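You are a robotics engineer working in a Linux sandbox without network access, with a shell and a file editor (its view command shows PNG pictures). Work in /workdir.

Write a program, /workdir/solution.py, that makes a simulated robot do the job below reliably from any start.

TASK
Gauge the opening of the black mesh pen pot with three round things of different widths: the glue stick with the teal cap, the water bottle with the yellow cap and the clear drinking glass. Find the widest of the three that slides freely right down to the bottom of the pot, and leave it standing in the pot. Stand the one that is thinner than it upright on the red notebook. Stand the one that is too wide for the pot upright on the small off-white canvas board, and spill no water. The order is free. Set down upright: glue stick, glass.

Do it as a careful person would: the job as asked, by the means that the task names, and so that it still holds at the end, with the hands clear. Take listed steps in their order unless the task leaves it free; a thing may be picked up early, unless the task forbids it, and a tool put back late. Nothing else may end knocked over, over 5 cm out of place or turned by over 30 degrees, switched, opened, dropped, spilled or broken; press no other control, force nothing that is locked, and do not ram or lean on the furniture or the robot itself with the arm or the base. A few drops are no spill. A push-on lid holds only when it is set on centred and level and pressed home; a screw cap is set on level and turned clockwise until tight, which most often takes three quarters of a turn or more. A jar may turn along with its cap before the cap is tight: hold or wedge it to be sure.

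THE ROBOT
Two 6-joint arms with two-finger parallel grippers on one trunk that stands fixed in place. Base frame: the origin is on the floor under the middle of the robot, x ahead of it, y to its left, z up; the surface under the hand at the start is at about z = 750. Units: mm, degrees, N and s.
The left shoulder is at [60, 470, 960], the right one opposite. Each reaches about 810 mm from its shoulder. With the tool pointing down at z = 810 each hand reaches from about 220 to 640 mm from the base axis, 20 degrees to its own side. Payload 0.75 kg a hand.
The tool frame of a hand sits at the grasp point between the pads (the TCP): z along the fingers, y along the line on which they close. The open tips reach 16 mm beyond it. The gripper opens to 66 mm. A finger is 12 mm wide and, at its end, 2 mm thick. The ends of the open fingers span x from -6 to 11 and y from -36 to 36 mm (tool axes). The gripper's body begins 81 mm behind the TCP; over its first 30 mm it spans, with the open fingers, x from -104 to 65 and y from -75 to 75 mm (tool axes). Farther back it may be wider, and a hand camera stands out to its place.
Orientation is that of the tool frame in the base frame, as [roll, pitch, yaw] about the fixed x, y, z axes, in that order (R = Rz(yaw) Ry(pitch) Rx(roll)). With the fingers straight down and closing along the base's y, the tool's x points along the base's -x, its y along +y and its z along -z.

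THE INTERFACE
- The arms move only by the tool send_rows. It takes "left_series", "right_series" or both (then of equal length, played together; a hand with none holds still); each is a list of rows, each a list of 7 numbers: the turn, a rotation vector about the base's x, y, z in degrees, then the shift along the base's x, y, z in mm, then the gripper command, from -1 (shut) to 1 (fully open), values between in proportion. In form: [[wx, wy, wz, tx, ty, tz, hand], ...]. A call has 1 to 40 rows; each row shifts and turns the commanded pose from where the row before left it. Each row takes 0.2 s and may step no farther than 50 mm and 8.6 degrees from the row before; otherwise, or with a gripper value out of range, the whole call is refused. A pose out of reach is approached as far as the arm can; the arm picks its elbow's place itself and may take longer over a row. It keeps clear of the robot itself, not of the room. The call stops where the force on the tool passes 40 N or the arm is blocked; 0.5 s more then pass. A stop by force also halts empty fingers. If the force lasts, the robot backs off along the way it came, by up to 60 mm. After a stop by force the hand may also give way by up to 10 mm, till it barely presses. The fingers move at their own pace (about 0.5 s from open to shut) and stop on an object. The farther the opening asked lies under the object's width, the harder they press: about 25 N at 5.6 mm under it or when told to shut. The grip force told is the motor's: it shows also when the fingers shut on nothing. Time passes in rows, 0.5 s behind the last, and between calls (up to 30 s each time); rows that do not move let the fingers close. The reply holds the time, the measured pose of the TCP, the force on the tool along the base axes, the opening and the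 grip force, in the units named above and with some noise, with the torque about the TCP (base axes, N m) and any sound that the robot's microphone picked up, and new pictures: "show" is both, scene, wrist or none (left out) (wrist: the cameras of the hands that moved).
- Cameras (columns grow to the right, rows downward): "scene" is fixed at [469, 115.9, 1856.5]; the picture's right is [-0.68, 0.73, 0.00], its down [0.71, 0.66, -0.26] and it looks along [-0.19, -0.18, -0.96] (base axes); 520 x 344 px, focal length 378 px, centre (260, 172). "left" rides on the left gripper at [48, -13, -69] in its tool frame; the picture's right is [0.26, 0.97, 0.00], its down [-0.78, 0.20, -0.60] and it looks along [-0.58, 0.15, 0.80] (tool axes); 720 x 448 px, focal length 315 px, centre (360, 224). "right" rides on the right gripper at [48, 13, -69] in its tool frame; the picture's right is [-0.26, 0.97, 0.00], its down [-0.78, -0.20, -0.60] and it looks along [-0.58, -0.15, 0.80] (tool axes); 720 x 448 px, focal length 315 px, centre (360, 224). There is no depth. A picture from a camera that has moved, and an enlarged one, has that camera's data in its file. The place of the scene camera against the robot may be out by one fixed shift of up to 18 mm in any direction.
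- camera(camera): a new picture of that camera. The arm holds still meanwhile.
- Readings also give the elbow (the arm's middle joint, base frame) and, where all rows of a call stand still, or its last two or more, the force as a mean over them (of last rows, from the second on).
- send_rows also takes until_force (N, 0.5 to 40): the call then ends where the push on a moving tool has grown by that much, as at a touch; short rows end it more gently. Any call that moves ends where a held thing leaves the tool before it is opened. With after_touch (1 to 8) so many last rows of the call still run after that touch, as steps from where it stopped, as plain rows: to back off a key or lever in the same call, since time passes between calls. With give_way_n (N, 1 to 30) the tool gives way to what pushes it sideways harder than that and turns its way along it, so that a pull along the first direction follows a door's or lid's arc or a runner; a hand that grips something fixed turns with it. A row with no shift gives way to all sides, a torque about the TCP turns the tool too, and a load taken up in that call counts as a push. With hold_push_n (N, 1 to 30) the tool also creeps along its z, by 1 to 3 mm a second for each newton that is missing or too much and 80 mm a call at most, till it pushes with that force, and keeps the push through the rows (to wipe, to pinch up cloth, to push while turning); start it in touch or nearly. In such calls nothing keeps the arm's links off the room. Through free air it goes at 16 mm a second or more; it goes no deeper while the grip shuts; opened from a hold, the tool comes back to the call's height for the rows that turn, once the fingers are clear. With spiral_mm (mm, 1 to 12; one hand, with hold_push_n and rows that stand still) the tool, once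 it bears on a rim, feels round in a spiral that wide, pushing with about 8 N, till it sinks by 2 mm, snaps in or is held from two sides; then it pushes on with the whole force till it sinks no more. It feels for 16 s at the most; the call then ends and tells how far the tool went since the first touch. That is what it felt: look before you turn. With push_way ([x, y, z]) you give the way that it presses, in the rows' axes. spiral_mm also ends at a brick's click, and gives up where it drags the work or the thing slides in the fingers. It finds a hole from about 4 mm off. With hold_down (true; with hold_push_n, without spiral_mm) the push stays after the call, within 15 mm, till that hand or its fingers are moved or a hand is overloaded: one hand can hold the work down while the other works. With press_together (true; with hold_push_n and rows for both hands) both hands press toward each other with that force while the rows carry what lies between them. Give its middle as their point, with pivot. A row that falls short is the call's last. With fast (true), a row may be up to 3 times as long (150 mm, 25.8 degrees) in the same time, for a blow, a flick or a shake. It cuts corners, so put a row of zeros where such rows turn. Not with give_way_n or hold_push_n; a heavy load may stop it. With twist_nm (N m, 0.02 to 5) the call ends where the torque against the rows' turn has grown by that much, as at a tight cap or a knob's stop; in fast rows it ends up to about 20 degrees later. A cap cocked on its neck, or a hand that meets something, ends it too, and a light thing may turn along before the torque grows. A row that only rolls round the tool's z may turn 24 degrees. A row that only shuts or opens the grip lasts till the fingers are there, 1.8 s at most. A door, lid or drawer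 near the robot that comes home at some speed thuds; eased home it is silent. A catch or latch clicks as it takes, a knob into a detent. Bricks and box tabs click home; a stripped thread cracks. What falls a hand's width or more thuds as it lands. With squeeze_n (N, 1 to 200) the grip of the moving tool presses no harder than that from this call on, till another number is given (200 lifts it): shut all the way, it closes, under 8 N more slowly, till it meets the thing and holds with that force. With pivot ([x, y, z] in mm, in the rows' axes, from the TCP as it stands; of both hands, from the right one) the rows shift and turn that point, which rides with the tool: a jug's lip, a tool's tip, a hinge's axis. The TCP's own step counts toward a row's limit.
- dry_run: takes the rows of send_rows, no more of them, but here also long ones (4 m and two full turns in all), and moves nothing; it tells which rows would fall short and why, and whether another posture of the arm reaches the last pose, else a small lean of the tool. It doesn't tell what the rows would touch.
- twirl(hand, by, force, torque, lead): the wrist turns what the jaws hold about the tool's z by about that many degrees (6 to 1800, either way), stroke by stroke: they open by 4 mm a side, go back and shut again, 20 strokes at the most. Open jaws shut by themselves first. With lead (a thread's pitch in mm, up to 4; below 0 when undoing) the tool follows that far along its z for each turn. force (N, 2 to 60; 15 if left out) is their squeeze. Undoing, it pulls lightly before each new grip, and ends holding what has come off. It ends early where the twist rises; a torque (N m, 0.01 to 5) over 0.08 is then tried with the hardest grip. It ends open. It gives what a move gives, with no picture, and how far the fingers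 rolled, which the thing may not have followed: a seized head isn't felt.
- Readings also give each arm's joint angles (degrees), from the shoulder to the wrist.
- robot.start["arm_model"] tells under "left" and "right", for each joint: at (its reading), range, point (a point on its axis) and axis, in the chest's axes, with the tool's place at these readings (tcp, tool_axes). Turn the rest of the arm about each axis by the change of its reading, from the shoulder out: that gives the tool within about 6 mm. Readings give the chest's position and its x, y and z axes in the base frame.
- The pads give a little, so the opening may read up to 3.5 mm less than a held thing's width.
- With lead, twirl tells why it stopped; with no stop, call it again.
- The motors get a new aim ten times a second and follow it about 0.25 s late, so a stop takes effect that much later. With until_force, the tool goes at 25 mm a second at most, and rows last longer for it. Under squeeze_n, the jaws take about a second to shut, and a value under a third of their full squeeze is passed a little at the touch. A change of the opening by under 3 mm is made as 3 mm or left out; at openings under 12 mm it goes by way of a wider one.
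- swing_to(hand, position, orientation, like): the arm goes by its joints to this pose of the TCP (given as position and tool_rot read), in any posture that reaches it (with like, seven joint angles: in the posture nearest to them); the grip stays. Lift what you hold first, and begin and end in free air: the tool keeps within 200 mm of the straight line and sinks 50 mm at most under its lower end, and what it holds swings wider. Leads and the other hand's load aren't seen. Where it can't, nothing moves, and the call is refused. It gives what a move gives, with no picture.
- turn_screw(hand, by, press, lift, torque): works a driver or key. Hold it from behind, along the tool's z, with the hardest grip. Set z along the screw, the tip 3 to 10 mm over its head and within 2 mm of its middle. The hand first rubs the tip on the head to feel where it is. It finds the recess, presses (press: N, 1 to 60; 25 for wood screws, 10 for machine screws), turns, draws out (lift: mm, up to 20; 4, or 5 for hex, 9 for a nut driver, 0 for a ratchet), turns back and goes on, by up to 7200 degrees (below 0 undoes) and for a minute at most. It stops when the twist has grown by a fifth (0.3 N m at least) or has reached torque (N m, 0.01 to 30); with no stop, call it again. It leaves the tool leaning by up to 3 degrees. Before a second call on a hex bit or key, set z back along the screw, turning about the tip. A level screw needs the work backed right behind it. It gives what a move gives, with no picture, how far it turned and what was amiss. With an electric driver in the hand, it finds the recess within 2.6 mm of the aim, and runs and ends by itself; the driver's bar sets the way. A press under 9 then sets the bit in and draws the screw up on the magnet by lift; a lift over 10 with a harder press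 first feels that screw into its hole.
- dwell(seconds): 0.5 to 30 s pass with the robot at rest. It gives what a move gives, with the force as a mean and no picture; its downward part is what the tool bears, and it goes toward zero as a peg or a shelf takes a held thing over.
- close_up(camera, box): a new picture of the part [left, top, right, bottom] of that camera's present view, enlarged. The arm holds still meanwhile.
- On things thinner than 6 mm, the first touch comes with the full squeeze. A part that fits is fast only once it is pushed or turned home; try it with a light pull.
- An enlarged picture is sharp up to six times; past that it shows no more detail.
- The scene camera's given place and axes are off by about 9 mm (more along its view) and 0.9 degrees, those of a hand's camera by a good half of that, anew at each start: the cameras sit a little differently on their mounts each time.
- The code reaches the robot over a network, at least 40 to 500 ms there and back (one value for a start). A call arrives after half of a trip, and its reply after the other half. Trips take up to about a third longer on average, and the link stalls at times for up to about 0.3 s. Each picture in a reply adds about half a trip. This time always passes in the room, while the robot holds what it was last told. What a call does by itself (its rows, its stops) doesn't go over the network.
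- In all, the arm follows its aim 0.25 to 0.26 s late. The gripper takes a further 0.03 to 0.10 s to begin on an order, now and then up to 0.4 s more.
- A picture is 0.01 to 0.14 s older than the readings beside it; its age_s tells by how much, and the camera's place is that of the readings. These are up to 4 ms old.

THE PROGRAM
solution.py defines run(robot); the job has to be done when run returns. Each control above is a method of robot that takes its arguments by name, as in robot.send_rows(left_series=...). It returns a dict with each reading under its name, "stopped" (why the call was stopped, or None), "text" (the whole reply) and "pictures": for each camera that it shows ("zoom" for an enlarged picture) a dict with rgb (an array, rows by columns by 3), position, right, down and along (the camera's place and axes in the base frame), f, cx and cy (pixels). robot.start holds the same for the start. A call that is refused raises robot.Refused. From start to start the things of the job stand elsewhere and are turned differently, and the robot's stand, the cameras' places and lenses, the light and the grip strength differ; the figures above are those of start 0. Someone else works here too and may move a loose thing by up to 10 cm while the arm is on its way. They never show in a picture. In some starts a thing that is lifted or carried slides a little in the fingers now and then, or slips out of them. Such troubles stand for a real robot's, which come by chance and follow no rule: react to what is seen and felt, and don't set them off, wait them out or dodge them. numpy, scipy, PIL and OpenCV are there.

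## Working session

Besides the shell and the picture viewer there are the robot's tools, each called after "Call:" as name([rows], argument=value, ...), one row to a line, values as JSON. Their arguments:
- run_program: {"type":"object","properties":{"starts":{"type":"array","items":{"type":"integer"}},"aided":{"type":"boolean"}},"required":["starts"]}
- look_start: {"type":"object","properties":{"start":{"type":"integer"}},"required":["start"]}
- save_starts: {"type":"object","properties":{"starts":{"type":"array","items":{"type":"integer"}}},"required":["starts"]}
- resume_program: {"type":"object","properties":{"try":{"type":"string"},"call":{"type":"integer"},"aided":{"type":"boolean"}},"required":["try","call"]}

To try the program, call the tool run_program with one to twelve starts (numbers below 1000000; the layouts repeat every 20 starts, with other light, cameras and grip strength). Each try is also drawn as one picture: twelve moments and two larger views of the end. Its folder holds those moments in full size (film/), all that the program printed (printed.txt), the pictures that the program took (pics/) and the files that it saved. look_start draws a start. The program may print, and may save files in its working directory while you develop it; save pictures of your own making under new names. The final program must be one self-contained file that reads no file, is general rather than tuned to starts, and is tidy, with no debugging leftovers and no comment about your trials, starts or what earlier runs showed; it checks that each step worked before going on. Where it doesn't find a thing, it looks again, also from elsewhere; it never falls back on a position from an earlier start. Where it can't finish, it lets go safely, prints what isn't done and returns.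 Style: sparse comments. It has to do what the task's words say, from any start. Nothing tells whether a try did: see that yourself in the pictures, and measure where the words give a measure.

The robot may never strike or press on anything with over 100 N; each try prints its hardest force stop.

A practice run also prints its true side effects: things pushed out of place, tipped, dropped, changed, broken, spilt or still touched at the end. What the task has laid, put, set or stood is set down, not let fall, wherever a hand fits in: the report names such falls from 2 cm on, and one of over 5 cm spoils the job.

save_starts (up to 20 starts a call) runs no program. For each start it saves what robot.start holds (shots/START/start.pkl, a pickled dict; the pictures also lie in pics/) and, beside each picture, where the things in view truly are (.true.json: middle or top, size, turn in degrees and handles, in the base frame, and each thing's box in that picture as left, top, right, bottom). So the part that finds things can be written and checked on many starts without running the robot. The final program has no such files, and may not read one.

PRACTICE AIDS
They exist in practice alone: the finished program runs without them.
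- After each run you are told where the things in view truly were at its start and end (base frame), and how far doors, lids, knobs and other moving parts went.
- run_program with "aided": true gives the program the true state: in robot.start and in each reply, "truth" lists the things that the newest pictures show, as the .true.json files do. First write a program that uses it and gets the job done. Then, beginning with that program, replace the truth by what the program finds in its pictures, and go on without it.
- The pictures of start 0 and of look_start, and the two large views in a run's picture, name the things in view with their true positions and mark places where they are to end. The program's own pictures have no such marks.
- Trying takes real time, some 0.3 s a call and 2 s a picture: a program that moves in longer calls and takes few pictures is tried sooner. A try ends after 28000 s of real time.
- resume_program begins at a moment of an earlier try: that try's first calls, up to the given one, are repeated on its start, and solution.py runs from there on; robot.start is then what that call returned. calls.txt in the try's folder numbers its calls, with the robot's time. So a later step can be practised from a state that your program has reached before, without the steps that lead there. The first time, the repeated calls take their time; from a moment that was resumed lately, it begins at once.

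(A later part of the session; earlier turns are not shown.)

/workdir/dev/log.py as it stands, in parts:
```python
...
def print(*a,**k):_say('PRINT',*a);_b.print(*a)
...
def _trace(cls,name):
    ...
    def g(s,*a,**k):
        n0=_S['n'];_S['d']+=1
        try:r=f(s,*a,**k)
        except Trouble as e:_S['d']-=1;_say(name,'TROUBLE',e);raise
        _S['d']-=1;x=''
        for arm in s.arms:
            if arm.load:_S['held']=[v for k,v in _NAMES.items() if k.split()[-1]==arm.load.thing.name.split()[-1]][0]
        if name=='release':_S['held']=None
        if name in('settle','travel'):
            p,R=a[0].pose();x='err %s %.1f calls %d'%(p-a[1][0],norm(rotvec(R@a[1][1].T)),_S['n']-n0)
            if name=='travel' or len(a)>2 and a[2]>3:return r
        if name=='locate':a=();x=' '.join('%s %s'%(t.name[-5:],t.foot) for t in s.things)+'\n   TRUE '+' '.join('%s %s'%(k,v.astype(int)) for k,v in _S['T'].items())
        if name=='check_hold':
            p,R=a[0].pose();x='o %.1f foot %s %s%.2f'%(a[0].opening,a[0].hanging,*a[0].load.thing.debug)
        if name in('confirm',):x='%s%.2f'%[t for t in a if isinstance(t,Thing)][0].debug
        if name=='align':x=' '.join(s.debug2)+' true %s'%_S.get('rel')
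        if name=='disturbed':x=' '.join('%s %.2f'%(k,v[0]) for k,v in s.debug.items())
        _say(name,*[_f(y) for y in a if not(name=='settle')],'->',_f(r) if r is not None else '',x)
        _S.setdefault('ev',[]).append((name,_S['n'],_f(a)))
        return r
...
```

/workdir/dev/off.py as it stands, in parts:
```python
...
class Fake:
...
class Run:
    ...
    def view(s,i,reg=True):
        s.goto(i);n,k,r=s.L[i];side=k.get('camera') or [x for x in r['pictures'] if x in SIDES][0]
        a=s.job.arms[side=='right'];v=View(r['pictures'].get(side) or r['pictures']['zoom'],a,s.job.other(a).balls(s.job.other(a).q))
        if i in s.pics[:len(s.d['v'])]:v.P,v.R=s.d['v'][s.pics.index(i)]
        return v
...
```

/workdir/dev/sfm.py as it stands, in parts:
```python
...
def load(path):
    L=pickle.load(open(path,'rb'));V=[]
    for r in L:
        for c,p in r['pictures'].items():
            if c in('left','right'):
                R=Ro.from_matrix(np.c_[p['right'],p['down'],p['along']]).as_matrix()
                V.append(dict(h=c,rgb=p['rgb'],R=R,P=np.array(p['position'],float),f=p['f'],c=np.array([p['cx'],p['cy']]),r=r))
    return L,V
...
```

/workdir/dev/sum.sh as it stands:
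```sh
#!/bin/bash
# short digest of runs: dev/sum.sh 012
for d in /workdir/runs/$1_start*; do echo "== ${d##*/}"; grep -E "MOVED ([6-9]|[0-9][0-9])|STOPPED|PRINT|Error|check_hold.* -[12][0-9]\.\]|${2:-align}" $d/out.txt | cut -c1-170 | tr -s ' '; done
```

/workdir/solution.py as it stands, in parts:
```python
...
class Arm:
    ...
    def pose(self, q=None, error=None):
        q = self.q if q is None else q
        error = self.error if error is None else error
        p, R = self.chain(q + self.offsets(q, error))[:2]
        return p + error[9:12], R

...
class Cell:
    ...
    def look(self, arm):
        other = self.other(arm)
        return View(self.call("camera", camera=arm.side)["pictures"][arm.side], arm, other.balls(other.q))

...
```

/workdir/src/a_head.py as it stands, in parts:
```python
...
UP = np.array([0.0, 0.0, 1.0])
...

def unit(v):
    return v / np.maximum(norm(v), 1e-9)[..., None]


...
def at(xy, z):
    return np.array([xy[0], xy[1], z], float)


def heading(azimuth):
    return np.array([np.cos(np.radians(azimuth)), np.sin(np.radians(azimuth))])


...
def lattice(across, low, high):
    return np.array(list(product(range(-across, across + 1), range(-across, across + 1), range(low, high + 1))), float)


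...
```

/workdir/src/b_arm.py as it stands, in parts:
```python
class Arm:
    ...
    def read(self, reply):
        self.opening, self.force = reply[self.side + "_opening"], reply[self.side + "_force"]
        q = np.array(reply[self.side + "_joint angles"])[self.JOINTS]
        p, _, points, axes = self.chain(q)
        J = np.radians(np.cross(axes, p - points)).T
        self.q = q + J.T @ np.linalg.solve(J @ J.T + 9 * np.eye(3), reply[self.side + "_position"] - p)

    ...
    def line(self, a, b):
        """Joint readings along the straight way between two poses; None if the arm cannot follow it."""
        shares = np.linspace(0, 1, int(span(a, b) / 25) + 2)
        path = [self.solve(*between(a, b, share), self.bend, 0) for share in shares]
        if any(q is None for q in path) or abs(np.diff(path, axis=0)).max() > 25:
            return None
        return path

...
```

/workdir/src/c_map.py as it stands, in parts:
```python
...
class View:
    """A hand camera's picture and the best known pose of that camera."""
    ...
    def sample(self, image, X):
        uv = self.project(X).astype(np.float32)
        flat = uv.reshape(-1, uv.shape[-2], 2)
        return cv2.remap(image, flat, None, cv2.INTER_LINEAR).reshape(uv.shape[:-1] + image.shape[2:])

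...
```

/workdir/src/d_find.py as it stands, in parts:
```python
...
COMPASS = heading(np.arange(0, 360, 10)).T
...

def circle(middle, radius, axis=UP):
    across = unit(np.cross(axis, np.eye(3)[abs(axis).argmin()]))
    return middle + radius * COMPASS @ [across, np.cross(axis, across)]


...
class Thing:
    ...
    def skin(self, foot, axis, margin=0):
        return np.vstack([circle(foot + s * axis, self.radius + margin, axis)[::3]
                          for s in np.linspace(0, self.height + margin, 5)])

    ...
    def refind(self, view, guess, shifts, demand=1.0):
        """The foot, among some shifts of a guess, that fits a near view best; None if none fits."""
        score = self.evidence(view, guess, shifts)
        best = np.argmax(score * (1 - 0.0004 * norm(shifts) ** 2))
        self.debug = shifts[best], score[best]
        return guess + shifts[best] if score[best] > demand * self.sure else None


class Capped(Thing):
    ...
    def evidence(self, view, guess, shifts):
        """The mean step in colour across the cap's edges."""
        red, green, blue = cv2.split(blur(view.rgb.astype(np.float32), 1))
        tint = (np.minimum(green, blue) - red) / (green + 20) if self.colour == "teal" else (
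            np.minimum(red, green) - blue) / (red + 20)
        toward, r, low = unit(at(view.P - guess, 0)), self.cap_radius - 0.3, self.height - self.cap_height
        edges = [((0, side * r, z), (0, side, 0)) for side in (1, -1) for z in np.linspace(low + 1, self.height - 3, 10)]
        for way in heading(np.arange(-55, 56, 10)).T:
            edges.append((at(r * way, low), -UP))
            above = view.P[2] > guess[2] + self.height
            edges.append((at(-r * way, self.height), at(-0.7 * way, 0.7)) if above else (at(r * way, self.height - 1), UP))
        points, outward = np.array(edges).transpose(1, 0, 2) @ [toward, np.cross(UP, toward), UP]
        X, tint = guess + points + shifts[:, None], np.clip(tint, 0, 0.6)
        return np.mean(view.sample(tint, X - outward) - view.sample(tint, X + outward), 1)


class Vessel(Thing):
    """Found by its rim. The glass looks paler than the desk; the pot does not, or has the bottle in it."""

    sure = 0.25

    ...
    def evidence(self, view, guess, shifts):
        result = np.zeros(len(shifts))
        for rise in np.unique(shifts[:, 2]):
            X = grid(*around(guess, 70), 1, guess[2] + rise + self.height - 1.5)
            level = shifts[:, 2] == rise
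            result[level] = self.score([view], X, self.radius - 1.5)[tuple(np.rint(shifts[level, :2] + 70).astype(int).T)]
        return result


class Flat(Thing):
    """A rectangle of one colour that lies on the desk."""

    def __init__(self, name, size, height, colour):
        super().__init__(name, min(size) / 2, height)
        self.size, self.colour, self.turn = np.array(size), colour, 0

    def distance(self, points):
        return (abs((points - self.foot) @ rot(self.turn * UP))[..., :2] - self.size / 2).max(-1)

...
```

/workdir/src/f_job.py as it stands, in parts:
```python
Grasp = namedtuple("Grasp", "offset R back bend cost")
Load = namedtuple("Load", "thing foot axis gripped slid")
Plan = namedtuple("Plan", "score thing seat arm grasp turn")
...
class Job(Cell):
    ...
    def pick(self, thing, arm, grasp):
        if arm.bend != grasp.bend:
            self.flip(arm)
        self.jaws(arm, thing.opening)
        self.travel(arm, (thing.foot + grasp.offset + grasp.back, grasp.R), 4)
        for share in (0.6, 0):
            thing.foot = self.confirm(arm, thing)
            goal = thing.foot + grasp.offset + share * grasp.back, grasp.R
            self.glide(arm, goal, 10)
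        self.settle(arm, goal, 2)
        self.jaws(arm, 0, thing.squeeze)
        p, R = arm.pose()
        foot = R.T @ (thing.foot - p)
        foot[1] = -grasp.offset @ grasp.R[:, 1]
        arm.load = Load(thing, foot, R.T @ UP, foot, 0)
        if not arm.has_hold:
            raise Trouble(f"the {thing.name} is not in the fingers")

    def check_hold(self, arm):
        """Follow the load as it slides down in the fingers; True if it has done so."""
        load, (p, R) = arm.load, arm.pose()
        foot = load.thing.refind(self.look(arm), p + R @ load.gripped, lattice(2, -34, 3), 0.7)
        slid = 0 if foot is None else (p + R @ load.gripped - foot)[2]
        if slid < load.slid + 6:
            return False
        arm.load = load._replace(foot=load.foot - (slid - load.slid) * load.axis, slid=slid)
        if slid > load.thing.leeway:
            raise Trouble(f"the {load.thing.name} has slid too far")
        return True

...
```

```bash
cd /workdir; cat > dev/t25.py <<'EOF'
exec(open('/workdir/dev/off.py').read())
D=pickle.load(open('/tmp/held.pkl','rb'))
j=Job(Fake(pickle.load(open('shots/0/start.pkl','rb'))))
def V(i):
    v=View.__new__(View);v.rgb,v.P,v.R,v.f,v.centre=i['rgb'],i['P'],i['R'],i['f'],i['centre'];v.__dict__['clear']=i['clear'].astype(np.float32);return v
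fine=heading(np.arange(0,360,2)).T
def sunk(th,a,b,foot,axis,S):
    across=unit(np.cross(axis,np.eye(3)[abs(axis).argmin()]));ring=fine@[across,np.cross(axis,across)]
    r0=getattr(th,'cap_radius',th.radius-1.5)
    X=np.array([foot+axis*th.height+ring*(r0+d) for d in np.arange(-5,5.1,0.5)])
    out=[]
    A=a.sample(a.detail,X);ca=a.sample(a.clear,X)
    for s in S:
        Y=X-s*axis;w=ca*a.sample(a.clear,Y);B=a.sample(b.detail,Y)
        out.append((w*A*B).sum()/np.sqrt((w*A*A).sum()*(w*B*B).sum()+1e-6))
    return np.array(out)
S=np.arange(-4,34,1.)
for th in (j.glass,j.stick,j.bottle):
  err=[];sc=[]
  for c in D:
    if c['name']!=th.name or len(c['items'])<2:continue
    I=c['items'];a=V(I[0]);line=[];bad=False
    for i in I[1:]:
        if not th.held[0]<i['opening']<th.held[1]:continue
        o=sunk(th,a,V(i),c['foot']-I[0]['slid']*c['axis'],c['axis'],S);t=i['slid']-I[0]['slid'];e=S[o.argmax()]
        line.append('%.0f/%.0f(%.2f,%.2f)'%(t,e,o.max(),o[4]));bad|=abs(e-t)>3 or t>4 or o.max()<0.5;err.append(e-t);sc.append(o.max())
    if bad:print(c['path'][5:],th.name,' '.join(line))
  print(th.name,len(err),np.percentile(np.abs(err),[50,90,99,100]),np.percentile(sc,[0,1,10,50]).round(2).tolist())
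EOF
python dev/t25.py 2>&1 | cut -c1-200
```

```text
015_start12 glass 0/0(0.71,0.71) -1/-1(0.37,0.35) -1/-1(0.32,0.18)
015_start13 glass -0/0(0.85,0.85) -1/0(0.59,0.59) -0/0(0.51,0.51) -0/0(0.34,0.34) -0/0(0.36,0.36) 0/0(0.43,0.43) 0/0(0.31,0.31) 0/0(0.30,0.30) 0/0(0.35,0.35)
015_start15 glass -0/0(0.91,0.91) 14/13(0.31,0.02) 18/25(0.15,0.01) 17/17(0.17,0.01) 17/22(0.15,0.03) 17/23(0.16,0.02)
015_start16 glass -0/0(0.72,0.72) -1/0(0.56,0.56) -0/0(0.38,0.38)
015_start18 glass -1/0(0.90,0.90) 0/-2(0.61,0.10) 1/-2(0.54,0.16) 2/-2(0.48,-0.06) 1/-2(0.47,-0.04)
016_start102 glass -0/0(0.94,0.94) -0/0(0.76,0.76) -1/0(0.62,0.62) 0/0(0.53,0.53) 0/0(0.40,0.40)
016_start104 glass -0/0(0.87,0.87) 0/0(0.65,0.65) 1/0(0.52,0.52) 1/-1(0.40,0.36) 1/-1(0.40,0.39)
016_start105 glass -1/0(0.59,0.59) -0/0(0.49,0.49) -0/0(0.45,0.45) 6/3(0.31,0.14)
016_start106 glass -1/1(0.28,0.24) -0/0(0.20,0.20) -2/0(0.25,0.25) -2/0(0.27,0.27)
017_start102 glass -0/0(0.92,0.92) -0/0(0.60,0.60) -0/0(0.43,0.43) 0/0(0.34,0.34) -0/-1(0.33,0.20)
017_start104 glass -1/0(0.97,0.97) -0/0(0.67,0.67) -0/0(0.51,0.51) 0/0(0.43,0.43) -0/23(0.34,0.33)
017_start105 glass -0/0(0.75,0.75) 2/0(0.22,0.22) 1/0(0.21,0.21) 2/0(0.22,0.22) 2/0(0.23,0.23) 2/0(0.24,0.24)
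017_start107 glass 0/0(0.92,0.92) 1/0(0.61,0.61) 6/1(0.33,0.14) 6/1(0.38,0.12)
017_start108 glass 0/0(0.74,0.74) 0/0(0.52,0.52) -0/0(0.53,0.53) -0/0(0.48,0.48) -0/0(0.36,0.36)
021_start107 glass 0/0(0.93,0.93) -0/0(0.55,0.55) -0/0(0.51,0.51) 0/0(0.43,0.43)
021_start109 glass 0/0(0.69,0.69) -0/0(0.51,0.51) -1/0(0.46,0.46) -1/0(0.37,0.37)
021_start110 glass -1/0(0.41,0.41) -1/0(0.43,0.43) -2/0(0.34,0.34)
021_start112 glass -0/0(0.34,0.34) 10/10(0.37,0.01) 10/10(0.32,-0.02)
021_start113 glass 0/0(0.76,0.76) 0/0(0.65,0.65) 1/0(0.31,0.31) 1/0(0.47,0.47) 1/0(0.54,0.54) 1/0(0.55,0.55) 1/0(0.56,0.56)
025_start114 glass -0/0(0.53,0.53) -1/0(0.45,0.45) -1/0(0.30,0.30) -1/0(0.39,0.39) 0/0(0.41,0.41) -0/0(0.44,0.44)
025_start235 glass 0/0(0.97,0.97) 0/0(0.43,0.43) 0/0(0.33,0.33) -1/0(0.36,0.36)
025_start240 glass 0/0(0.60,0.60) 0/0(0.35,0.35) -0/0(0.29,0.29)
025_start251 glass -1/0(0.61,0.61) -2/0(0.44,0.44)
026_start116 glass 0/0(0.97,0.97) 3/1(0.57,-0.12) 3/1(0.50,-0.15) 3/2(0.45,-0.21)
026_start117 glass 1/0(0.51,0.51) 2/0(0.42,0.42) 0/0(0.32,0.32) 1/0(0.21,0.21)
026_start118 glass 0/0(0.69,0.69) 1/0(0.56,0.56) 0/0(0.50,0.50)
026_start215 glass 0/0(0.95,0.95) 0/0(0.56,0.56) -0/0(0.34,0.34)
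026_start255 glass 1/0(0.92,0.92) 0/1(0.41,0.39) 0/0(0.62,0.62) -0/1(0.74,0.50)
glass 147 [ 0.5  2.   6.5 23.1] [0.15, 0.15, 0.29, 0.51]
015_start12 glue stick -0/0(0.87,0.87) -0/0(0.85,0.85) -1/-2(0.67,0.01) -1/0(0.67,0.67) -1/0(0.44,0.44)
015_start13 glue stick 0/0(0.88,0.88) -0/0(0.87,0.87) 0/27(0.54,0.53) -0/0(0.64,0.64)
015_start15 glue stick -0/30(0.01,0.00) -0/30(0.01,0.00)
015_start15 glue stick 0/-4(0.00,0.00) 0/-4(0.00,0.00) 1/-4(0.00,0.00) 0/-4(0.00,0.00) 0/-4(0.00,0.00)
015_start16 glue stick 0/0(0.45,0.45) -0/-1(0.73,-0.31) 0/1(0.58,-0.32) -0/1(0.66,-0.19) 1/1(0.75,-0.17)
015_start18 glue stick -1/0(0.83,0.83) -1/0(0.84,0.84) -0/0(0.76,0.76) -1/25(0.30,0.28)
015_start19 glue stick 1/0(0.74,0.74) 1/0(0.74,0.74) 0/27(0.38,0.37)
016_start101 glue stick 1/0(0.98,0.98) 1/0(0.53,0.53) 0/0(0.79,0.79) 2/25(0.46,0.46)
016_start104 glue stick 1/-4(0.00,0.00) -0/-4(0.00,0.00) 0/-4(0.00,0.00) 0/-4(0.00,0.00) -0/-4(0.00,0.00)
016_start105 glue stick -0/0(0.46,0.46) -0/0(0.48,0.48) -0/1(0.37,0.20) 0/25(0.22,0.11) -1/0(0.34,0.34) -1/1(0.23,0.12) 0/0(0.32,0.32) -1/23(0.29,0.25) -1/0(0.21,0.21) -0/0(0.28,0.28)
016_start105 glue stick -0/0(0.76,0.76) -0/0(0.36,0.36) -1/-1(0.40,0.31) -0/0(0.40,0.40) -0/0(0.51,0.51) 0/-1(0.49,0.13) -0/0(0.41,0.41) 0/-1(0.51,0.11) -0/-2(0.40,0.17) -0/-3(0.28,0.05) -1/-1(0.71,-0
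016_start105 glue stick 1/0(0.95,0.95) 0/-4(0.65,0.63) 0/0(0.75,0.75) -0/-1(0.77,0.18) 0/-1(0.50,0.24) -1/-2(0.76,-0.27) -1/25(0.51,-0.20) -1/-2(0.65,-0.28) -1/24(0.57,-0.20)
016_start105 glue stick 1/0(0.82,0.82) 0/0(0.55,0.55) 1/0(0.57,0.57) 0/26(0.60,0.23) 0/-4(0.61,0.43) -1/25(0.54,-0.28) -0/-4(0.71,-0.14) -0/24(0.60,-0.22) -1/-2(0.63,-0.19) -1/25(0.59,-0.26) -1/25(0.6
016_start105 glue stick 0/0(0.67,0.67) -0/-2(0.57,0.01) -0/-2(0.62,0.29) 0/0(0.53,0.53) -0/26(0.50,0.40) -1/-3(0.72,0.33) -0/-4(0.60,0.39) -1/26(0.57,0.12) -1/22(0.58,-0.17) -1/-3(0.58,-0.22) -1/-2(0.
016_start105 glue stick 0/0(0.87,0.87) 1/29(0.43,0.11) 0/29(0.42,0.08) 1/28(0.43,0.38) 0/28(0.43,0.08) 1/27(0.45,-0.15) 1/27(0.43,0.05) 0/26(0.40,0.05) -0/27(0.39,-0.06) 0/27(0.46,-0.12) -0/27(0.43,-0
016_start105 glue stick 0/31(0.54,0.43) 1/0(0.62,0.62) 1/0(0.60,0.60) 2/-2(0.75,-0.69) 2/32(0.64,-0.28)
016_start106 glue stick 1/0(0.85,0.85) 1/0(0.82,0.82) 2/1(0.40,-0.26)
016_start15 glue stick -0/-4(0.00,0.00) -0/-4(0.00,0.00) 0/-4(0.00,0.00) 0/-4(0.00,0.00) 0/-4(0.00,0.00) 0/-4(0.00,0.00) 0/-4(0.00,0.00)
017_start104 glue stick 0/0(0.50,0.50) -1/0(0.31,0.31) -0/-1(0.40,0.37) -0/-1(0.53,0.32)
017_start105 glue stick 0/14(0.20,-0.03) 1/2(0.28,-0.07) 0/-4(0.23,-0.04)
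021_start107 glue stick 0/3(0.37,0.34) 1/3(0.40,0.34) 0/3(0.48,0.30) 0/3(0.54,0.28) 1/3(0.53,0.31)
021_start110 glue stick 0/31(0.33,0.12) -0/31(0.31,0.05) 0/31(0.31,0.08)
021_start111 glue stick 0/0(0.99,0.99) -1/0(0.97,0.97) -1/0(0.82,0.82) -0/0(0.46,0.46)
021_start112 glue stick -1/0(0.78,0.78) -1/0(0.81,0.81) -1/0(0.52,0.52) -1/0(0.39,0.39) -1/0(0.48,0.48)
025_start114 glue stick -0/0(0.33,0.33) 1/12(0.27,-0.31) 1/0(0.28,0.28) 1/0(0.55,0.55)
025_start215 glue stick 0/0(0.93,0.93) 1/0(0.42,0.42) 1/1(0.36,0.33) 1/0(0.61,0.61) 1/0(0.37,0.37)
025_start235 glue stick -1/0(0.79,0.79) -1/0(0.69,0.69) -0/0(0.43,0.43) -1/0(0.30,0.30) -1/0(0.39,0.39)
025_start251 glue stick -0/0(0.97,0.97) -1/0(0.95,0.95) -1/0(0.70,0.70) -1/-1(0.42,0.36)
025_start255 glue stick 0/0(0.46,0.46) 0/0(0.18,0.18) 0/4(0.16,0.14) -0/8(0.15,-0.04) -0/1(0.15,-0.05)
026_start115 glue stick -0/0(0.54,0.54) -0/0(0.32,0.32) 0/0(0.35,0.35) -0/0(0.33,0.33) 0/0(0.26,0.26)
026_start117 glue stick -1/0(0.93,0.93) -1/0(0.56,0.56) 0/0(0.39,0.39) 0/0(0.35,0.35) 0/0(0.23,0.23)
026_start118 glue stick 1/0(0.81,0.81) 0/0(0.72,0.72) 1/0(0.72,0.72) 1/0(0.34,0.34)
026_start215 glue stick 0/0(0.77,0.77) 1/0(0.81,0.81) -0/23(0.31,0.21) -0/15(0.28,0.25) 1/16(0.32,0.18) -0/1(0.29,0.16)
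026_start255 glue stick -0/0(0.36,0.36) -0/0(0.29,0.29) -0/1(0.19,0.13) -1/0(0.40,0.40) -0/1(0.16,-0.04)
glue stick 230 [ 0.8 25.8 30.8 31.2] [0.0, 0.0, 0.17, 0.54]
015_start15 water bottle -0/-1(0.75,0.63) -0/-1(0.92,0.27) 1/12(0.85,-0.04) 2/12(0.83,-0.19) 1/12(0.83,-0.19)
016_start101 water bottle 1/0(0.85,0.85) 1/0(0.83,0.83) 2/0(0.80,0.80) 3/-2(0.50,-0.20) 2/-1(0.47,-0.21)
021_start113 water bottle -0/0(0.99,0.99) -0/0(0.98,0.98) -0/0(0.97,0.97) 3/2(0.49,-0.50)
water bottle 171 [ 0.6  1.3 10.5 11.4] [0.47, 0.5, 0.75, 0.92]
```

```bash
cd /workdir; python - <<'EOF'
def sub(f,a,b):
    s=open(f).read(); assert s.count(a)==1,(f,a,s.count(a)); open(f,'w').write(s.replace(a,b))
sub('src/a_head.py','''def unit(v):''','''def unit(v):''')
sub('src/d_find.py','''def circle(middle, radius, axis=UP):
    across = unit(np.cross(axis, np.eye(3)[abs(axis).argmin()]))
    return middle + radius * COMPASS @ [across, np.cross(axis, across)]
''','''def circle(middle, radius, axis=UP, step=10):
    across = unit(np.cross(axis, np.eye(3)[abs(axis).argmin()]))
    return middle + radius * heading(np.arange(0, 360, step)).T @ [across, np.cross(axis, across)]
''')
sub('src/d_find.py','''self.radius + margin, axis)[::3]''','''self.radius + margin, axis, 30)''')
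sub('src/d_find.py','''        return np.mean(view.sample(tint, X - outward) - view.sample(tint, X + outward), 1)
''','''        return np.mean(view.sample(tint, X - outward) - view.sample(tint, X + outward), 1)

    def sunk(self, before, after):
        """How far it has gone down between two views from one place."""
        foot = self.refind(after, self.foot, lattice(2, -34, 3), 0.7)
        return 0 if foot is None else (self.foot - foot)[2]
''')
sub('src/d_find.py','''        return result

''','''        return result

    def sunk(self, before, after):
        band = np.vstack([circle(self.top, self.radius + step, step=2) for step in np.arange(-6.5, 4, 0.5)])
        drops, likeness = np.arange(-4, 34), []
        for lowered in band - drops[:, None, None] * UP:
            shown = before.sample(before.clear, band) * after.sample(after.clear, lowered)
            likeness.append(unit(shown * before.sample(before.detail, band))
                            @ unit(shown * after.sample(after.detail, lowered)))
        return drops[np.argmax(np.maximum(likeness, 0.13) * (1 - 0.012 * abs(drops)))]

''')
sub('src/f_job.py','"thing foot axis gripped slid"','"thing foot axis view slid"')
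sub('src/f_job.py','''        arm.load = Load(thing, foot, R.T @ UP, foot, 0)
''','''        thing.foot, arm.load = at(p + R @ foot, thing.foot[2]), Load(thing, foot, R.T @ UP, self.look(arm), 0)
''')
sub('src/f_job.py','''        load, (p, R) = arm.load, arm.pose()
        foot = load.thing.refind(self.look(arm), p + R @ load.gripped, lattice(2, -34, 3), 0.7)
        slid = 0 if foot is None else (p + R @ load.gripped - foot)[2]
''','''        load, view = arm.load, self.look(arm)
        view.P, view.R = load.view.P, load.view.R
        slid = self.debug3 = load.thing.sunk(load.view, view)
''')
sub('dev/log.py',"""x='o %.1f foot %s %s%.2f'%(a[0].opening,a[0].hanging,*a[0].load.thing.debug)""","""x='o %.1f foot %s slid %.0f'%(a[0].opening,a[0].hanging,s.debug3)""")
EOF
cat > dev/t26.py <<'EOF'
exec(open('/workdir/dev/t25.py').read().split('fine=')[0])
th=j.glass;err=[];t0=time.time()
for c in D:
    if c['name']!=th.name or len(c['items'])<2:continue
    I=c['items'];a=V(I[0]);line=[];bad=False
    Q=Rotation.align_vectors([UP],[c['axis']])[0].as_matrix()
    def W(i):
        v=V(i);v.P,v.R=Q@I[0]['P'],Q@I[0]['R'];return v
    th.foot=Q@(c['foot']-I[0]['slid']*c['axis']);a=W(I[0])
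    for i in I[1:]:
        if not th.held[0]<i['opening']<th.held[1]:continue
        e=th.sunk(a,W(i));t=i['slid']-I[0]['slid'];line.append('%.0f/%.0f'%(t,e));bad|=abs(e-t)>3 or t>4;err.append(e-t)
    if bad:print(c['path'][5:],' '.join(line))
print(len(err),(time.time()-t0)/len(err))
EOF
python dev/t26.py; cat src/*.py dev/log.py > solution.py
```

```text
015_start15 -0/0 14/13 18/0 17/17 17/0 17/0
015_start18 -1/0 0/-2 1/-2 2/-2 1/-2
016_start105 -1/0 -0/0 -0/0 6/3
017_start107 0/0 1/0 6/1 6/1
021_start112 -0/0 10/10 10/10
147 0.01588837467894262
```

```bash
cd /workdir; sed -i 's/np.maximum(likeness, 0.13)/np.maximum(likeness, 0.11)/' src/d_find.py; python dev/t26.py; cat src/*.py dev/log.py > solution.py; rm -rf runs/01[0-4]_start*/pics; df -h /workdir | tail -1
```

```text
015_start15 -0/0 14/13 18/0 17/17 17/0 17/23
015_start18 -1/0 0/-2 1/-2 2/-2 1/-2
016_start105 -1/0 -0/0 -0/0 6/3
017_start107 0/0 1/0 6/1 6/1
021_start112 -0/0 10/10 10/10
147 0.016251319119719422
/dev/vda        252G   12G   70G  14% /
```

Call:
run_program(starts=[215,119,120,121,122,123,124,125], aided=true)

```text
start 215: the program ran to its end; ended at 553 s after 257 calls; force stops 0; side effects: none; picture: runs/027_start215/film.png
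truly, at the start (base frame, mm): glue stick middle [529.0, 125.0, 798.0], turned 124.0 degrees; notebook middle [441.0, 451.0, 756.0], turned 122.0 degrees; water bottle middle [425.0, -25.0, 856.0], turned -64.0 degrees; pen pot middle [371.0, 106.0, 799.0], turned -70.0 degrees; brush water glass middle [377.0, -164.0, 796.0], turned 104.0 degrees; small canvas board middle [459.0, -337.0, 751.0], turned 61.0 degrees; lid middle [425.0, -25.0, 960.0], turned -64.0 degrees; clear ruler middle [665.0, -21.0, 764.0], turned 92.0 degrees; short yellow pencil middle [676.0, -1.0, 768.0], turned 71.0 degrees; white eraser middle [630.0, -255.0, 756.0], turned -65.0 degrees
truly, at the end (base frame, mm): glue stick middle [441.0, 456.0, 811.0], turned 154.0 degrees; notebook middle [441.0, 451.0, 756.0], turned 122.0 degrees; water bottle middle [373.0, 107.0, 860.0], turned -49.0 degrees; pen pot middle [371.0, 106.0, 799.0], turned -70.0 degrees; brush water glass middle [460.0, -337.0, 799.0], turned 71.0 degrees; small canvas board middle [459.0, -337.0, 751.0], turned 61.0 degrees; lid middle [373.0, 107.0, 964.0], turned -49.0 degrees; art brush middle [615.0, 400.0, 755.0], turned -91.0 degrees; green soft lead pencil middle [595.0, -400.0, 754.0], turned 86.0 degrees; white eraser middle [630.0, -255.0, 756.0], turned -65.0 degrees; art brush middle [655.0, 400.0, 755.0], turned -88.0 degrees
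truly, parts that move: lamp shade turns from -50 (shut) to 50 (open) degrees: -0 at the start, -0 to -0 on the way, -0 at the end; watercolour box lid turns from 0 (shut) to 115 (open) degrees: 115 at the start, 115 to 115 on the way, 115 at the end; shavings drawer slides from 0 (shut) to 50 (open) mm: 0 at the start, 0 to 0 on the way, 0 at the end; right table drawer slides from 0 (shut) to 320 (open) mm: 0 at the start, 0 to 0 on the way, 0 at the end

start 119: the program ran to its end; ended at 468 s after 240 calls; force stops 0; side effects: none; picture: runs/027_start119/film.png
truly, at the start (base frame, mm): glue stick middle [353.0, 119.0, 798.0], turned -142.0 degrees; notebook middle [370.0, 269.0, 756.0], turned 71.0 degrees; water bottle middle [391.0, -114.0, 856.0], turned 177.0 degrees; pen pot middle [420.0, 33.0, 799.0], turned -178.0 degrees; brush water glass middle [462.0, -246.0, 796.0], turned -122.0 degrees; small canvas board middle [309.0, -319.0, 751.0], turned -102.0 degrees; lid middle [391.0, -114.0, 960.0], turned 177.0 degrees; lamp shade middle [684.0, -58.0, 1272.0], turned to -0.0 degrees (shut -50.0, open 50.0)
truly, at the end (base frame, mm): glue stick middle [374.0, 271.0, 811.0], turned -124.0 degrees; notebook middle [370.0, 269.0, 756.0], turned 71.0 degrees; water bottle middle [419.0, 33.0, 860.0], turned -176.0 degrees; pen pot middle [420.0, 33.0, 799.0], turned -178.0 degrees; brush water glass middle [310.0, -320.0, 799.0], turned -127.0 degrees; small canvas board middle [309.0, -319.0, 751.0], turned -102.0 degrees; lid middle [419.0, 33.0, 964.0], turned -176.0 degrees; art brush middle [565.0, 300.0, 755.0], turned -91.0 degrees; white eraser middle [580.0, -355.0, 756.0], turned -65.0 degrees; art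 brush middle [605.0, 300.0, 755.0], turned -88.0 degrees; green soft lead pencil middle [545.0, -500.0, 754.0], turned 86.0 degrees; lamp shade middle [684.0, -58.0, 1272.0], turned to -0.0 degrees (shut -50.0, open 50.0)
truly, parts that move: lamp shade turns from -50 (shut) to 50 (open) degrees: -0 at the start, -0 to -0 on the way, -0 at the end; watercolour box lid turns from 0 (shut) to 115 (open) degrees: 115 at the start, 115 to 115 on the way, 115 at the end

start 120: the program ran to its end; ended at 489 s after 246 calls; force stops 0; side effects: none; picture: runs/027_start120/film.png
truly, at the start (base frame, mm): glue stick middle [527.0, 86.0, 798.0], turned 151.0 degrees; notebook middle [434.0, 262.0, 756.0], turned 57.0 degrees; water bottle middle [551.0, -213.0, 856.0], turned -4.0 degrees; pen pot middle [412.0, -69.0, 799.0], turned -174.0 degrees; brush water glass middle [424.0, -257.0, 796.0], turned 7.0 degrees; small canvas board middle [380.0, -470.0, 751.0], turned -35.0 degrees; lid middle [551.0, -213.0, 960.0], turned -4.0 degrees; short yellow pencil middle [676.0, -101.0, 768.0], turned 71.0 degrees; clear ruler middle [665.0, -121.0, 764.0], turned 92.0 degrees
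truly, at the end (base frame, mm): glue stick middle [435.0, 259.0, 811.0], turned 162.0 degrees; notebook middle [434.0, 262.0, 756.0], turned 57.0 degrees; water bottle middle [416.0, -71.0, 860.0], turned 16.0 degrees; pen pot middle [416.0, -68.0, 799.0], turned -175.0 degrees; brush water glass middle [380.0, -474.0, 799.0], turned -32.0 degrees; small canvas board middle [380.0, -470.0, 751.0], turned -35.0 degrees; lid middle [416.0, -71.0, 964.0], turned 16.0 degrees; art brush middle [615.0, 300.0, 755.0], turned -91.0 degrees; white eraser middle [630.0, -355.0, 756.0], turned -65.0 degrees; art brush middle [655.0, 300.0, 755.0], turned -88.0 degrees; green soft lead pencil middle [595.0, -500.0, 754.0], turned 86.0 degrees
truly, parts that move: watercolour box lid turns from 0 (shut) to 115 (open) degrees: 115 at the start, 115 to 115 on the way, 115 at the end; lamp shade turns from -50 (shut) to 50 (open) degrees: -0 at the start, -0 to -0 on the way, -0 at the end; right table drawer slides from 0 (shut) to 320 (open) mm: 0 at the start, 0 to 0 on the way, 0 at the end

start 121: the program ran to its end; ended at 465 s after 242 calls; force stops 0; side effects: none; picture: runs/027_start121/film.png
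truly, at the start (base frame, mm): glue stick middle [402.0, 141.0, 798.0], turned 16.0 degrees; notebook middle [462.0, 358.0, 756.0], turned -114.0 degrees; water bottle middle [388.0, -14.0, 856.0], turned -161.0 degrees; pen pot middle [512.0, 24.0, 799.0], turned -110.0 degrees; brush water glass middle [511.0, -241.0, 796.0], turned -130.0 degrees; small canvas board middle [463.0, -389.0, 751.0], turned -100.0 degrees; lid middle [388.0, -14.0, 960.0], turned -161.0 degrees; art brush middle [615.0, 350.0, 755.0], turned -91.0 degrees
truly, at the end (base frame, mm): glue stick middle [458.0, 354.0, 811.0], turned 43.0 degrees; notebook middle [462.0, 358.0, 756.0], turned -114.0 degrees; water bottle middle [510.0, 23.0, 860.0], turned -148.0 degrees; pen pot middle [512.0, 24.0, 799.0], turned -110.0 degrees; brush water glass middle [463.0, -385.0, 799.0], turned -142.0 degrees; small canvas board middle [463.0, -389.0, 751.0], turned -100.0 degrees; lid middle [510.0, 23.0, 964.0], turned -149.0 degrees; art brush middle [615.0, 350.0, 755.0], turned -91.0 degrees; white eraser middle [630.0, -305.0, 756.0], turned -65.0 degrees; green soft lead pencil middle [595.0, -450.0, 754.0], turned 86.0 degrees; art brush middle [655.0, 350.0, 755.0], turned -88.0 degrees
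truly, parts that move: lamp shade turns from -50 (shut) to 50 (open) degrees: -0 at the start, -0 to -0 on the way, -0 at the end; watercolour box lid turns from 0 (shut) to 115 (open) degrees: 115 at the start, 115 to 115 on the way, 115 at the end; lamp arm turns from -25 (shut) to 45 (open) degrees: -0 at the start, -0 to -0 on the way, -0 at the end; lamp switch slides from 0 (shut) to 3 (open) mm: -0 at the start, -0 to -0 on the way, -0 at the end

start 122: the program ran to its end; ended at 603 s after 255 calls; force stops 0; side effects: none; picture: runs/027_start122/film.png
truly, at the start (base frame, mm): glue stick middle [447.0, 200.0, 798.0], turned -134.0 degrees; notebook middle [321.0, 336.0, 756.0], turned -175.0 degrees; water bottle middle [458.0, -67.0, 856.0], turned -80.0 degrees; pen pot middle [417.0, 100.0, 799.0], turned -104.0 degrees; brush water glass middle [443.0, -162.0, 796.0], turned -176.0 degrees; small canvas board middle [367.0, -397.0, 751.0], turned 71.0 degrees; lid middle [458.0, -67.0, 960.0], turned -80.0 degrees; white eraser middle [580.0, -255.0, 756.0], turned -65.0 degrees; clear ruler middle [615.0, -21.0, 764.0], turned 92.0 degrees; short yellow pencil middle [626.0, -1.0, 768.0], turned 71.0 degrees; green soft lead pencil middle [545.0, -400.0, 754.0], turned 86.0 degrees; drawing of the hut middle [655.0, 0.0, 763.0], its own corners [[760.0, -149.0, 763.0], [760.0, 148.0, 763.0], [550.0, 148.0, 763.0], [550.0, -149.0, 763.0]], 100% lying open
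truly, at the end (base frame, mm): glue stick middle [321.0, 331.0, 811.0], turned -126.0 degrees; notebook middle [321.0, 336.0, 756.0], turned -175.0 degrees; water bottle middle [419.0, 99.0, 860.0], turned -67.0 degrees; pen pot middle [417.0, 100.0, 799.0], turned -104.0 degrees; brush water glass middle [363.0, -397.0, 799.0], turned 160.0 degrees; small canvas board middle [367.0, -397.0, 751.0], turned 71.0 degrees; lid middle [419.0, 99.0, 964.0], turned -67.0 degrees; art brush middle [565.0, 400.0, 755.0], turned -91.0 degrees; green soft lead pencil middle [545.0, -400.0, 754.0], turned 86.0 degrees; white eraser middle [580.0, -255.0, 756.0], turned -65.0 degrees; art brush middle [605.0, 400.0, 755.0], turned -88.0 degrees
truly, parts that move: lamp shade turns from -50 (shut) to 50 (open) degrees: -0 at the start, -0 to -0 on the way, -0 at the end; watercolour box lid turns from 0 (shut) to 115 (open) degrees: 115 at the start, 115 to 115 on the way, 115 at the end; lamp arm turns from -25 (shut) to 45 (open) degrees: -0 at the start, -0 to -0 on the way, -0 at the end; right table drawer slides from 0 (shut) to 320 (open) mm: 0 at the start, 0 to 0 on the way, 0 at the end; shavings drawer slides from 0 (shut) to 50 (open) mm: 0 at the start, 0 to 0 on the way, 0 at the end

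start 123: the program ran to its end; ended at 558 s after 284 calls; force stops 0; side effects: none; picture: runs/027_start123/film.png
truly, at the start (base frame, mm): glue stick middle [409.0, 149.0, 798.0], turned 41.0 degrees; notebook middle [428.0, 374.0, 756.0], turned -52.0 degrees; water bottle middle [409.0, -63.0, 856.0], turned -91.0 degrees; pen pot middle [456.0, 72.0, 799.0], turned -84.0 degrees; brush water glass middle [448.0, -194.0, 796.0], turned 5.0 degrees; small canvas board middle [366.0, -379.0, 751.0], turned 41.0 degrees; lid middle [409.0, -63.0, 960.0], turned -91.0 degrees
truly, at the end (base frame, mm): glue stick middle [433.0, 369.0, 811.0], turned 67.0 degrees; notebook middle [428.0, 374.0, 756.0], turned -52.0 degrees; water bottle middle [455.0, 72.0, 860.0], turned -84.0 degrees; pen pot middle [456.0, 72.0, 799.0], turned -84.0 degrees; brush water glass middle [367.0, -380.0, 799.0], turned -14.0 degrees; small canvas board middle [366.0, -379.0, 751.0], turned 41.0 degrees; lid middle [455.0, 72.0, 964.0], turned -84.0 degrees; art brush middle [615.0, 350.0, 755.0], turned -91.0 degrees; green soft lead pencil middle [595.0, -450.0, 754.0], turned 86.0 degrees; white eraser middle [630.0, -305.0, 756.0], turned -65.0 degrees; art brush middle [655.0, 350.0, 755.0], turned -88.0 degrees
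truly, parts that move: left table drawer slides from 0 (shut) to 320 (open) mm: 0 at the start, 0 to 0 on the way, 0 at the end; right table drawer slides from 0 (shut) to 320 (open) mm: 0 at the start, 0 to 0 on the way, 0 at the end; watercolour box lid turns from 0 (shut) to 115 (open) degrees: 115 at the start, 115 to 115 on the way, 115 at the end; lamp shade turns from -50 (shut) to 50 (open) degrees: -0 at the start, -0 to -0 on the way, -0 at the end
Looking again: the glass is not where it was

start 124: the program ran to its end; ended at 517 s after 247 calls; force stops 0; side effects: none; picture: runs/027_start124/film.png
truly, at the start (base frame, mm): glue stick middle [426.0, 145.0, 798.0], turned 65.0 degrees; notebook middle [415.0, 431.0, 756.0], turned -108.0 degrees; water bottle middle [353.0, -39.0, 856.0], turned 76.0 degrees; pen pot middle [484.0, 11.0, 799.0], turned 95.0 degrees; brush water glass middle [417.0, -158.0, 796.0], turned -77.0 degrees; small canvas board middle [355.0, -354.0, 751.0], turned 9.0 degrees; lid middle [353.0, -39.0, 960.0], turned 76.0 degrees; white eraser middle [580.0, -255.0, 756.0], turned -65.0 degrees; short yellow pencil middle [626.0, -1.0, 768.0], turned 71.0 degrees; clear ruler middle [615.0, -21.0, 764.0], turned 92.0 degrees; lamp shade middle [684.0, 42.0, 1272.0], turned to -0.0 degrees (shut -50.0, open 50.0); art brush middle [565.0, 400.0, 755.0], turned -91.0 degrees; drawing of the hut middle [655.0, 0.0, 763.0], its own corners [[760.0, -149.0, 763.0], [760.0, 148.0, 763.0], [550.0, 148.0, 763.0], [550.0, -149.0, 763.0]], 100% lying open; green writing pad middle [660.0, -2.0, 761.0], turned 93.0 degrees
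truly, at the end (base frame, mm): glue stick middle [418.0, 428.0, 811.0], turned 99.0 degrees; notebook middle [415.0, 431.0, 756.0], turned -108.0 degrees; water bottle middle [485.0, 14.0, 860.0], turned 65.0 degrees; pen pot middle [484.0, 11.0, 799.0], turned 96.0 degrees; brush water glass middle [350.0, -353.0, 799.0], turned -96.0 degrees; small canvas board middle [355.0, -354.0, 751.0], turned 9.0 degrees; lid middle [485.0, 14.0, 964.0], turned 65.0 degrees; art brush middle [565.0, 400.0, 755.0], turned -91.0 degrees; green soft lead pencil middle [545.0, -400.0, 754.0], turned 86.0 degrees; white eraser middle [580.0, -255.0, 756.0], turned -65.0 degrees; art brush middle [605.0, 400.0, 755.0], turned -88.0 degrees
truly, parts that move: lamp shade turns from -50 (shut) to 50 (open) degrees: -0 at the start, -0 to -0 on the way, -0 at the end; watercolour box lid turns from 0 (shut) to 115 (open) degrees: 115 at the start, 115 to 115 on the way, 115 at the end; shavings drawer slides from 0 (shut) to 50 (open) mm: 0 at the start, 0 to 0 on the way, 0 at the end

start 125: the program ran to its end; ended at 600 s after 295 calls; force stops 0; side effects: none; picture: runs/027_start125/film.png
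truly, at the start (base frame, mm): glue stick middle [480.0, 115.0, 798.0], turned -143.0 degrees; notebook middle [411.0, 309.0, 756.0], turned 33.0 degrees; water bottle middle [506.0, -165.0, 856.0], turned 49.0 degrees; pen pot middle [484.0, -3.0, 799.0], turned 170.0 degrees; brush water glass middle [393.0, -133.0, 796.0], turned 127.0 degrees; small canvas board middle [475.0, -334.0, 751.0], turned -6.0 degrees; lid middle [506.0, -165.0, 960.0], turned 49.0 degrees
truly, at the end (base frame, mm): glue stick middle [418.0, 307.0, 811.0], turned -128.0 degrees; notebook middle [411.0, 309.0, 756.0], turned 33.0 degrees; water bottle middle [481.0, -8.0, 860.0], turned 62.0 degrees; pen pot middle [481.0, -7.0, 799.0], turned 168.0 degrees; brush water glass middle [474.0, -334.0, 799.0], turned 115.0 degrees; small canvas board middle [475.0, -334.0, 751.0], turned -6.0 degrees; lid middle [481.0, -8.0, 964.0], turned 62.0 degrees; art brush middle [615.0, 300.0, 755.0], turned -91.0 degrees; white eraser middle [630.0, -355.0, 756.0], turned -65.0 degrees; art brush middle [655.0, 300.0, 755.0], turned -88.0 degrees; green soft lead pencil middle [595.0, -500.0, 754.0], turned 86.0 degrees
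truly, parts that move: watercolour box lid turns from 0 (shut) to 115 (open) degrees: 115 at the start, 115 to 115 on the way, 115 at the end; lamp shade turns from -50 (shut) to 50 (open) degrees: -0 at the start, -0 to -0 on the way, -0 at the end
Looking again: the glass has slid too far
```

```bash
cd /workdir; dev/sum.sh 027 "align|True o|relocate|TROUBLE" | grep -v "check_hold.*False"; grep -B12 "check_hold TROUBLE" runs/027_start125/out.txt | grep -v disturbed | cut -c1-150 | tr -s ' '; grep -B6 -A8 "confirm TROUBLE" runs/027_start123/out.txt | cut -c1-170 | tr -s ' '; for s in 120 125; do grep -A26 "align" runs/027_start$s/out.txt | cut -c1-120 | tr -s ' '; done
```

```text
== 027_start119
 362 c185 align right -> True 0.0/0.68 2.5/0.77 0.5/0.57 2.0/0.48 [2.4 0.7] true [4. 1.]
== 027_start120
 354 c177 check_hold right -> True o 24.9 foot [ 555.2 -208.6 867.3] slid 7
 379 c190 align right -> True 0.0/0.58 7.0/0.63 0.0/0.63 10.0/0.42 [6.4 8. ] true [4. 9.]
== 027_start121
 360 c188 align left -> True 3.0/0.78 1.0/0.55 2.0/0.60 2.5/0.71 [2.3 1.3] true [1. 3.]
== 027_start122
 169 c72 relocate left (glass) -> False 
 477 c202 align right -> True 0.0/0.51 0.0/0.73 -1.0/0.58 -1.0/0.46 [0. 0.] true [0. 1.]
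== 027_start123
 208 c106 confirm TROUBLE the glass is not where it was
 208 c106 pick TROUBLE the glass is not where it was
 208 c106 deliver TROUBLE the glass is not where it was
 208 c106 PRINT Looking again: the glass is not where it was
 450 c229 align right -> True -2.0/0.64 0.0/0.82 -2.0/0.54 2.5/0.57 [0.9 4.4] true [1. 5.]
== 027_start124
 405 c193 align right -> True -1.5/0.61 4.5/0.68 0.5/0.75 6.5/0.49 [5.1 4.7] true [3. 5.]
== 027_start125
 225 c111 check_hold right -> True o 3.7 foot [ 409.4 -181.7 768.6] slid 10
 230 c116 check_hold TROUBLE the glass has slid too far
 230 c116 carry TROUBLE the glass has slid too far
 230 c116 deliver TROUBLE the glass has slid too far
 230 c116 PRINT Looking again: the glass has slid too far
 233 c117 STOPPED stopped in row 7 (right hand): the held thing left the tool; the commanded pose is now the measured one
 233 c117 carry TROUBLE the glass has slipped out
 493 c243 align right -> True -0.5/0.72 -1.0/0.47 0.5/0.68 -1.5/0.48 [-0.1 -2.1] true [ 0. -2.]
== 027_start215
 170 c79 relocate left (glass) -> False 
 436 c203 align right -> True -0.5/0.59 2.5/0.67 -1.5/0.59 0.5/0.47 [2.8 1.1] true [2. 1.]
 216 c104 settle -> err [ 1. -1.3 0.9] 0.1 calls 0
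 218 c106 pick glass right grasp -> 
 221 c107 ~ glass [ 393 -134 769 1] 
 221 c108 check_hold right -> False o 3.5 foot [ 390.4 -135. 769.9] slid 0
 225 c110 ~ glass [ 412 -183 763 2] 
 225 c111 check_hold right -> True o 3.7 foot [ 409.4 -181.7 768.6] slid 10
 225 c111 carry right [ 475. -336. 776.] ( ) -> False 
 227 c112 ~ glass [ 412 -184 766 2] 
 227 c113 check_hold right -> False o 3.7 foot [ 409.2 -181.9 771.4] slid 10
 230 c115 ~ glass [ 421 -226 749 3] 
 230 c116 check_hold TROUBLE the glass has slid too far
 128 c67 deliver plan(glue stick 35 left cost 0.0) -> 
 191 c99 locate -> stick [428.5 368.1 762.4] ottle [405.2 -63.9 750. ] glass [ 443.1 -195. 750. ] n pot [451.9 71. 750. ] ebook [427. 368. 750.] board [ 363. -380. 
 TRUE stick [433 369 764 1] book [428 374 750 0] bottle [409 -63 750 0] pot [456 72 750 0] glass [ 448 -194 750 0] board [ 366 -379 750 0]
 191 c99 choose (glass water bottle) 0 -> plan(glass 35 right cost 0.0) 
 205 c104 disturbed right glass -> () tick 0.06 ttle 0.02 pot 0.06 book 0.02 oard 0.02
 205 c104 confirm right glass -> [ 445.1 -191. 750. ] [ 2. 4. -3.]0.25
 208 c106 confirm TROUBLE the glass is not where it was
 208 c106 pick TROUBLE the glass is not where it was
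 208 c106 deliver TROUBLE the glass is not where it was
 208 c106 PRINT Looking again: the glass is not where it was
 276 c139 locate -> stick [428.6 368.2 762.4] ottle [405.2 -63.7 750. ] glass [ 443.1 -194.9 750. ] n pot [451.9 71. 750. ] ebook [427. 368. 750.] board [ 363. -380. 
 TRUE stick [433 369 764 1] book [428 374 750 0] bottle [409 -63 750 0] pot [456 72 750 0] glass [ 448 -194 750 0] board [ 366 -379 750 0]
 276 c139 choose (glass water bottle) 1 -> plan(glass 34 right cost 0.8) 
 291 c144 disturbed right glass -> () tick 0.04 ttle 0.03 pot 0.05 book 0.02 oard 0.02
 291 c144 confirm right glass -> [ 444.1 -195.9 750. ] [ 1. -1. -1.]0.26
 379 c190 align right -> True 0.0/0.58 7.0/0.63 0.0/0.63 10.0/0.42 [6.4 8. ] true [4. 9.]
 381 c191 ~ bottle [417 -67 873 2] 
 381 c191 settle -> err [1.1 0.4 0.6] 0.3 calls 1
 383 c192 ~ bottle [414 -68 861 3] 
 385 c193 ~ bottle [415 -67 850 3] 
 387 c194 ~ bottle [417 -68 841 2] 
 388 c195 ~ bottle [418 -70 831 2] 
 390 c196 ~ bottle [417 -68 822 2] 
 392 c197 ~ bottle [416 -68 809 2] 
 394 c198 ~ bottle [414 -67 801 2] 
 396 c199 ~ bottle [418 -70 791 2] 
 398 c200 ~ bottle [417 -69 782 2] 
 399 c201 ~ bottle [416 -67 774 2] 
 401 c202 ~ bottle [418 -69 768 2] 
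 403 c203 ~ bottle [417 -69 763 2] 
 404 c204 ~ bottle [414 -67 758 3] 
 406 c205 ~ bottle [420 -66 759 2] 
 406 c205 ~ pot [416 -68 750 0] MOVED 4
 408 c206 ~ bottle [416 -69 753 2] 
 409 c207 ~ bottle [419 -68 753 2] 
 415 c211 lower right [414.9 -72.1 754. ] -> -4.0 
 417 c212 ~ bottle [416 -71 754 0] 
 421 c213 release right -> 
 421 c213 deliver plan(water bottle 32 right cost 0.0) -> 
 437 c217 flip right -> 
 489 c246 locate -> stick [439.5 256.2 762.1] ottle [419.4 -73.8 753.8] glass [ 382.1 -478.2 750. ] n pot [418.1 -74. 
 TRUE stick [435 259 763 0] book [434 262 750 0] bottle [416 -71 754 0] pot [416 -68 750 0] glass [ 380 -474 
 493 c243 align right -> True -0.5/0.72 -1.0/0.47 0.5/0.68 -1.5/0.48 [-0.1 -2.1] true [ 0. -2.]
 493 c243 settle -> err [0.2 1.7 2. ] 0.3 calls 0
 495 c244 ~ bottle [482 -7 858 1] 
 497 c245 ~ bottle [481 -4 845 1] 
 499 c246 ~ bottle [483 -3 838 1] 
 501 c247 ~ bottle [483 -6 827 2] 
 501 c247 ~ pot [482 -6 750 0] MOVED 3
 503 c248 ~ bottle [482 -7 818 2] 
 505 c249 ~ bottle [482 -6 805 2] 
 507 c250 ~ bottle [482 -6 797 2] 
 509 c251 ~ bottle [480 -4 787 2] 
 511 c252 ~ bottle [481 -7 775 2] 
 513 c253 ~ bottle [484 -5 768 2] 
 514 c254 ~ bottle [482 -7 762 2] 
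 516 c255 ~ bottle [480 -6 755 2] 
 518 c256 ~ bottle [483 -7 754 2] 
 519 c257 ~ bottle [483 -5 754 2] 
 524 c260 lower right [480.8 -2.9 754. ] -> 5.4 
 526 c261 ~ bottle [481 -8 754 0] 
 530 c262 release right -> 
 530 c262 deliver plan(water bottle 32 right cost 0.0) -> 
 546 c266 flip right -> 
 600 c295 locate -> stick [412.8 307.4 762.8] ottle [479.1 -7.9 754.5] glass [ 474.2 -335. 750. ] n pot [477. -9.9
 TRUE stick [418 307 763 0] book [411 309 750 0] bottle [481 -8 754 0] pot [482 -6 750 0] glass [ 475 -334 
```

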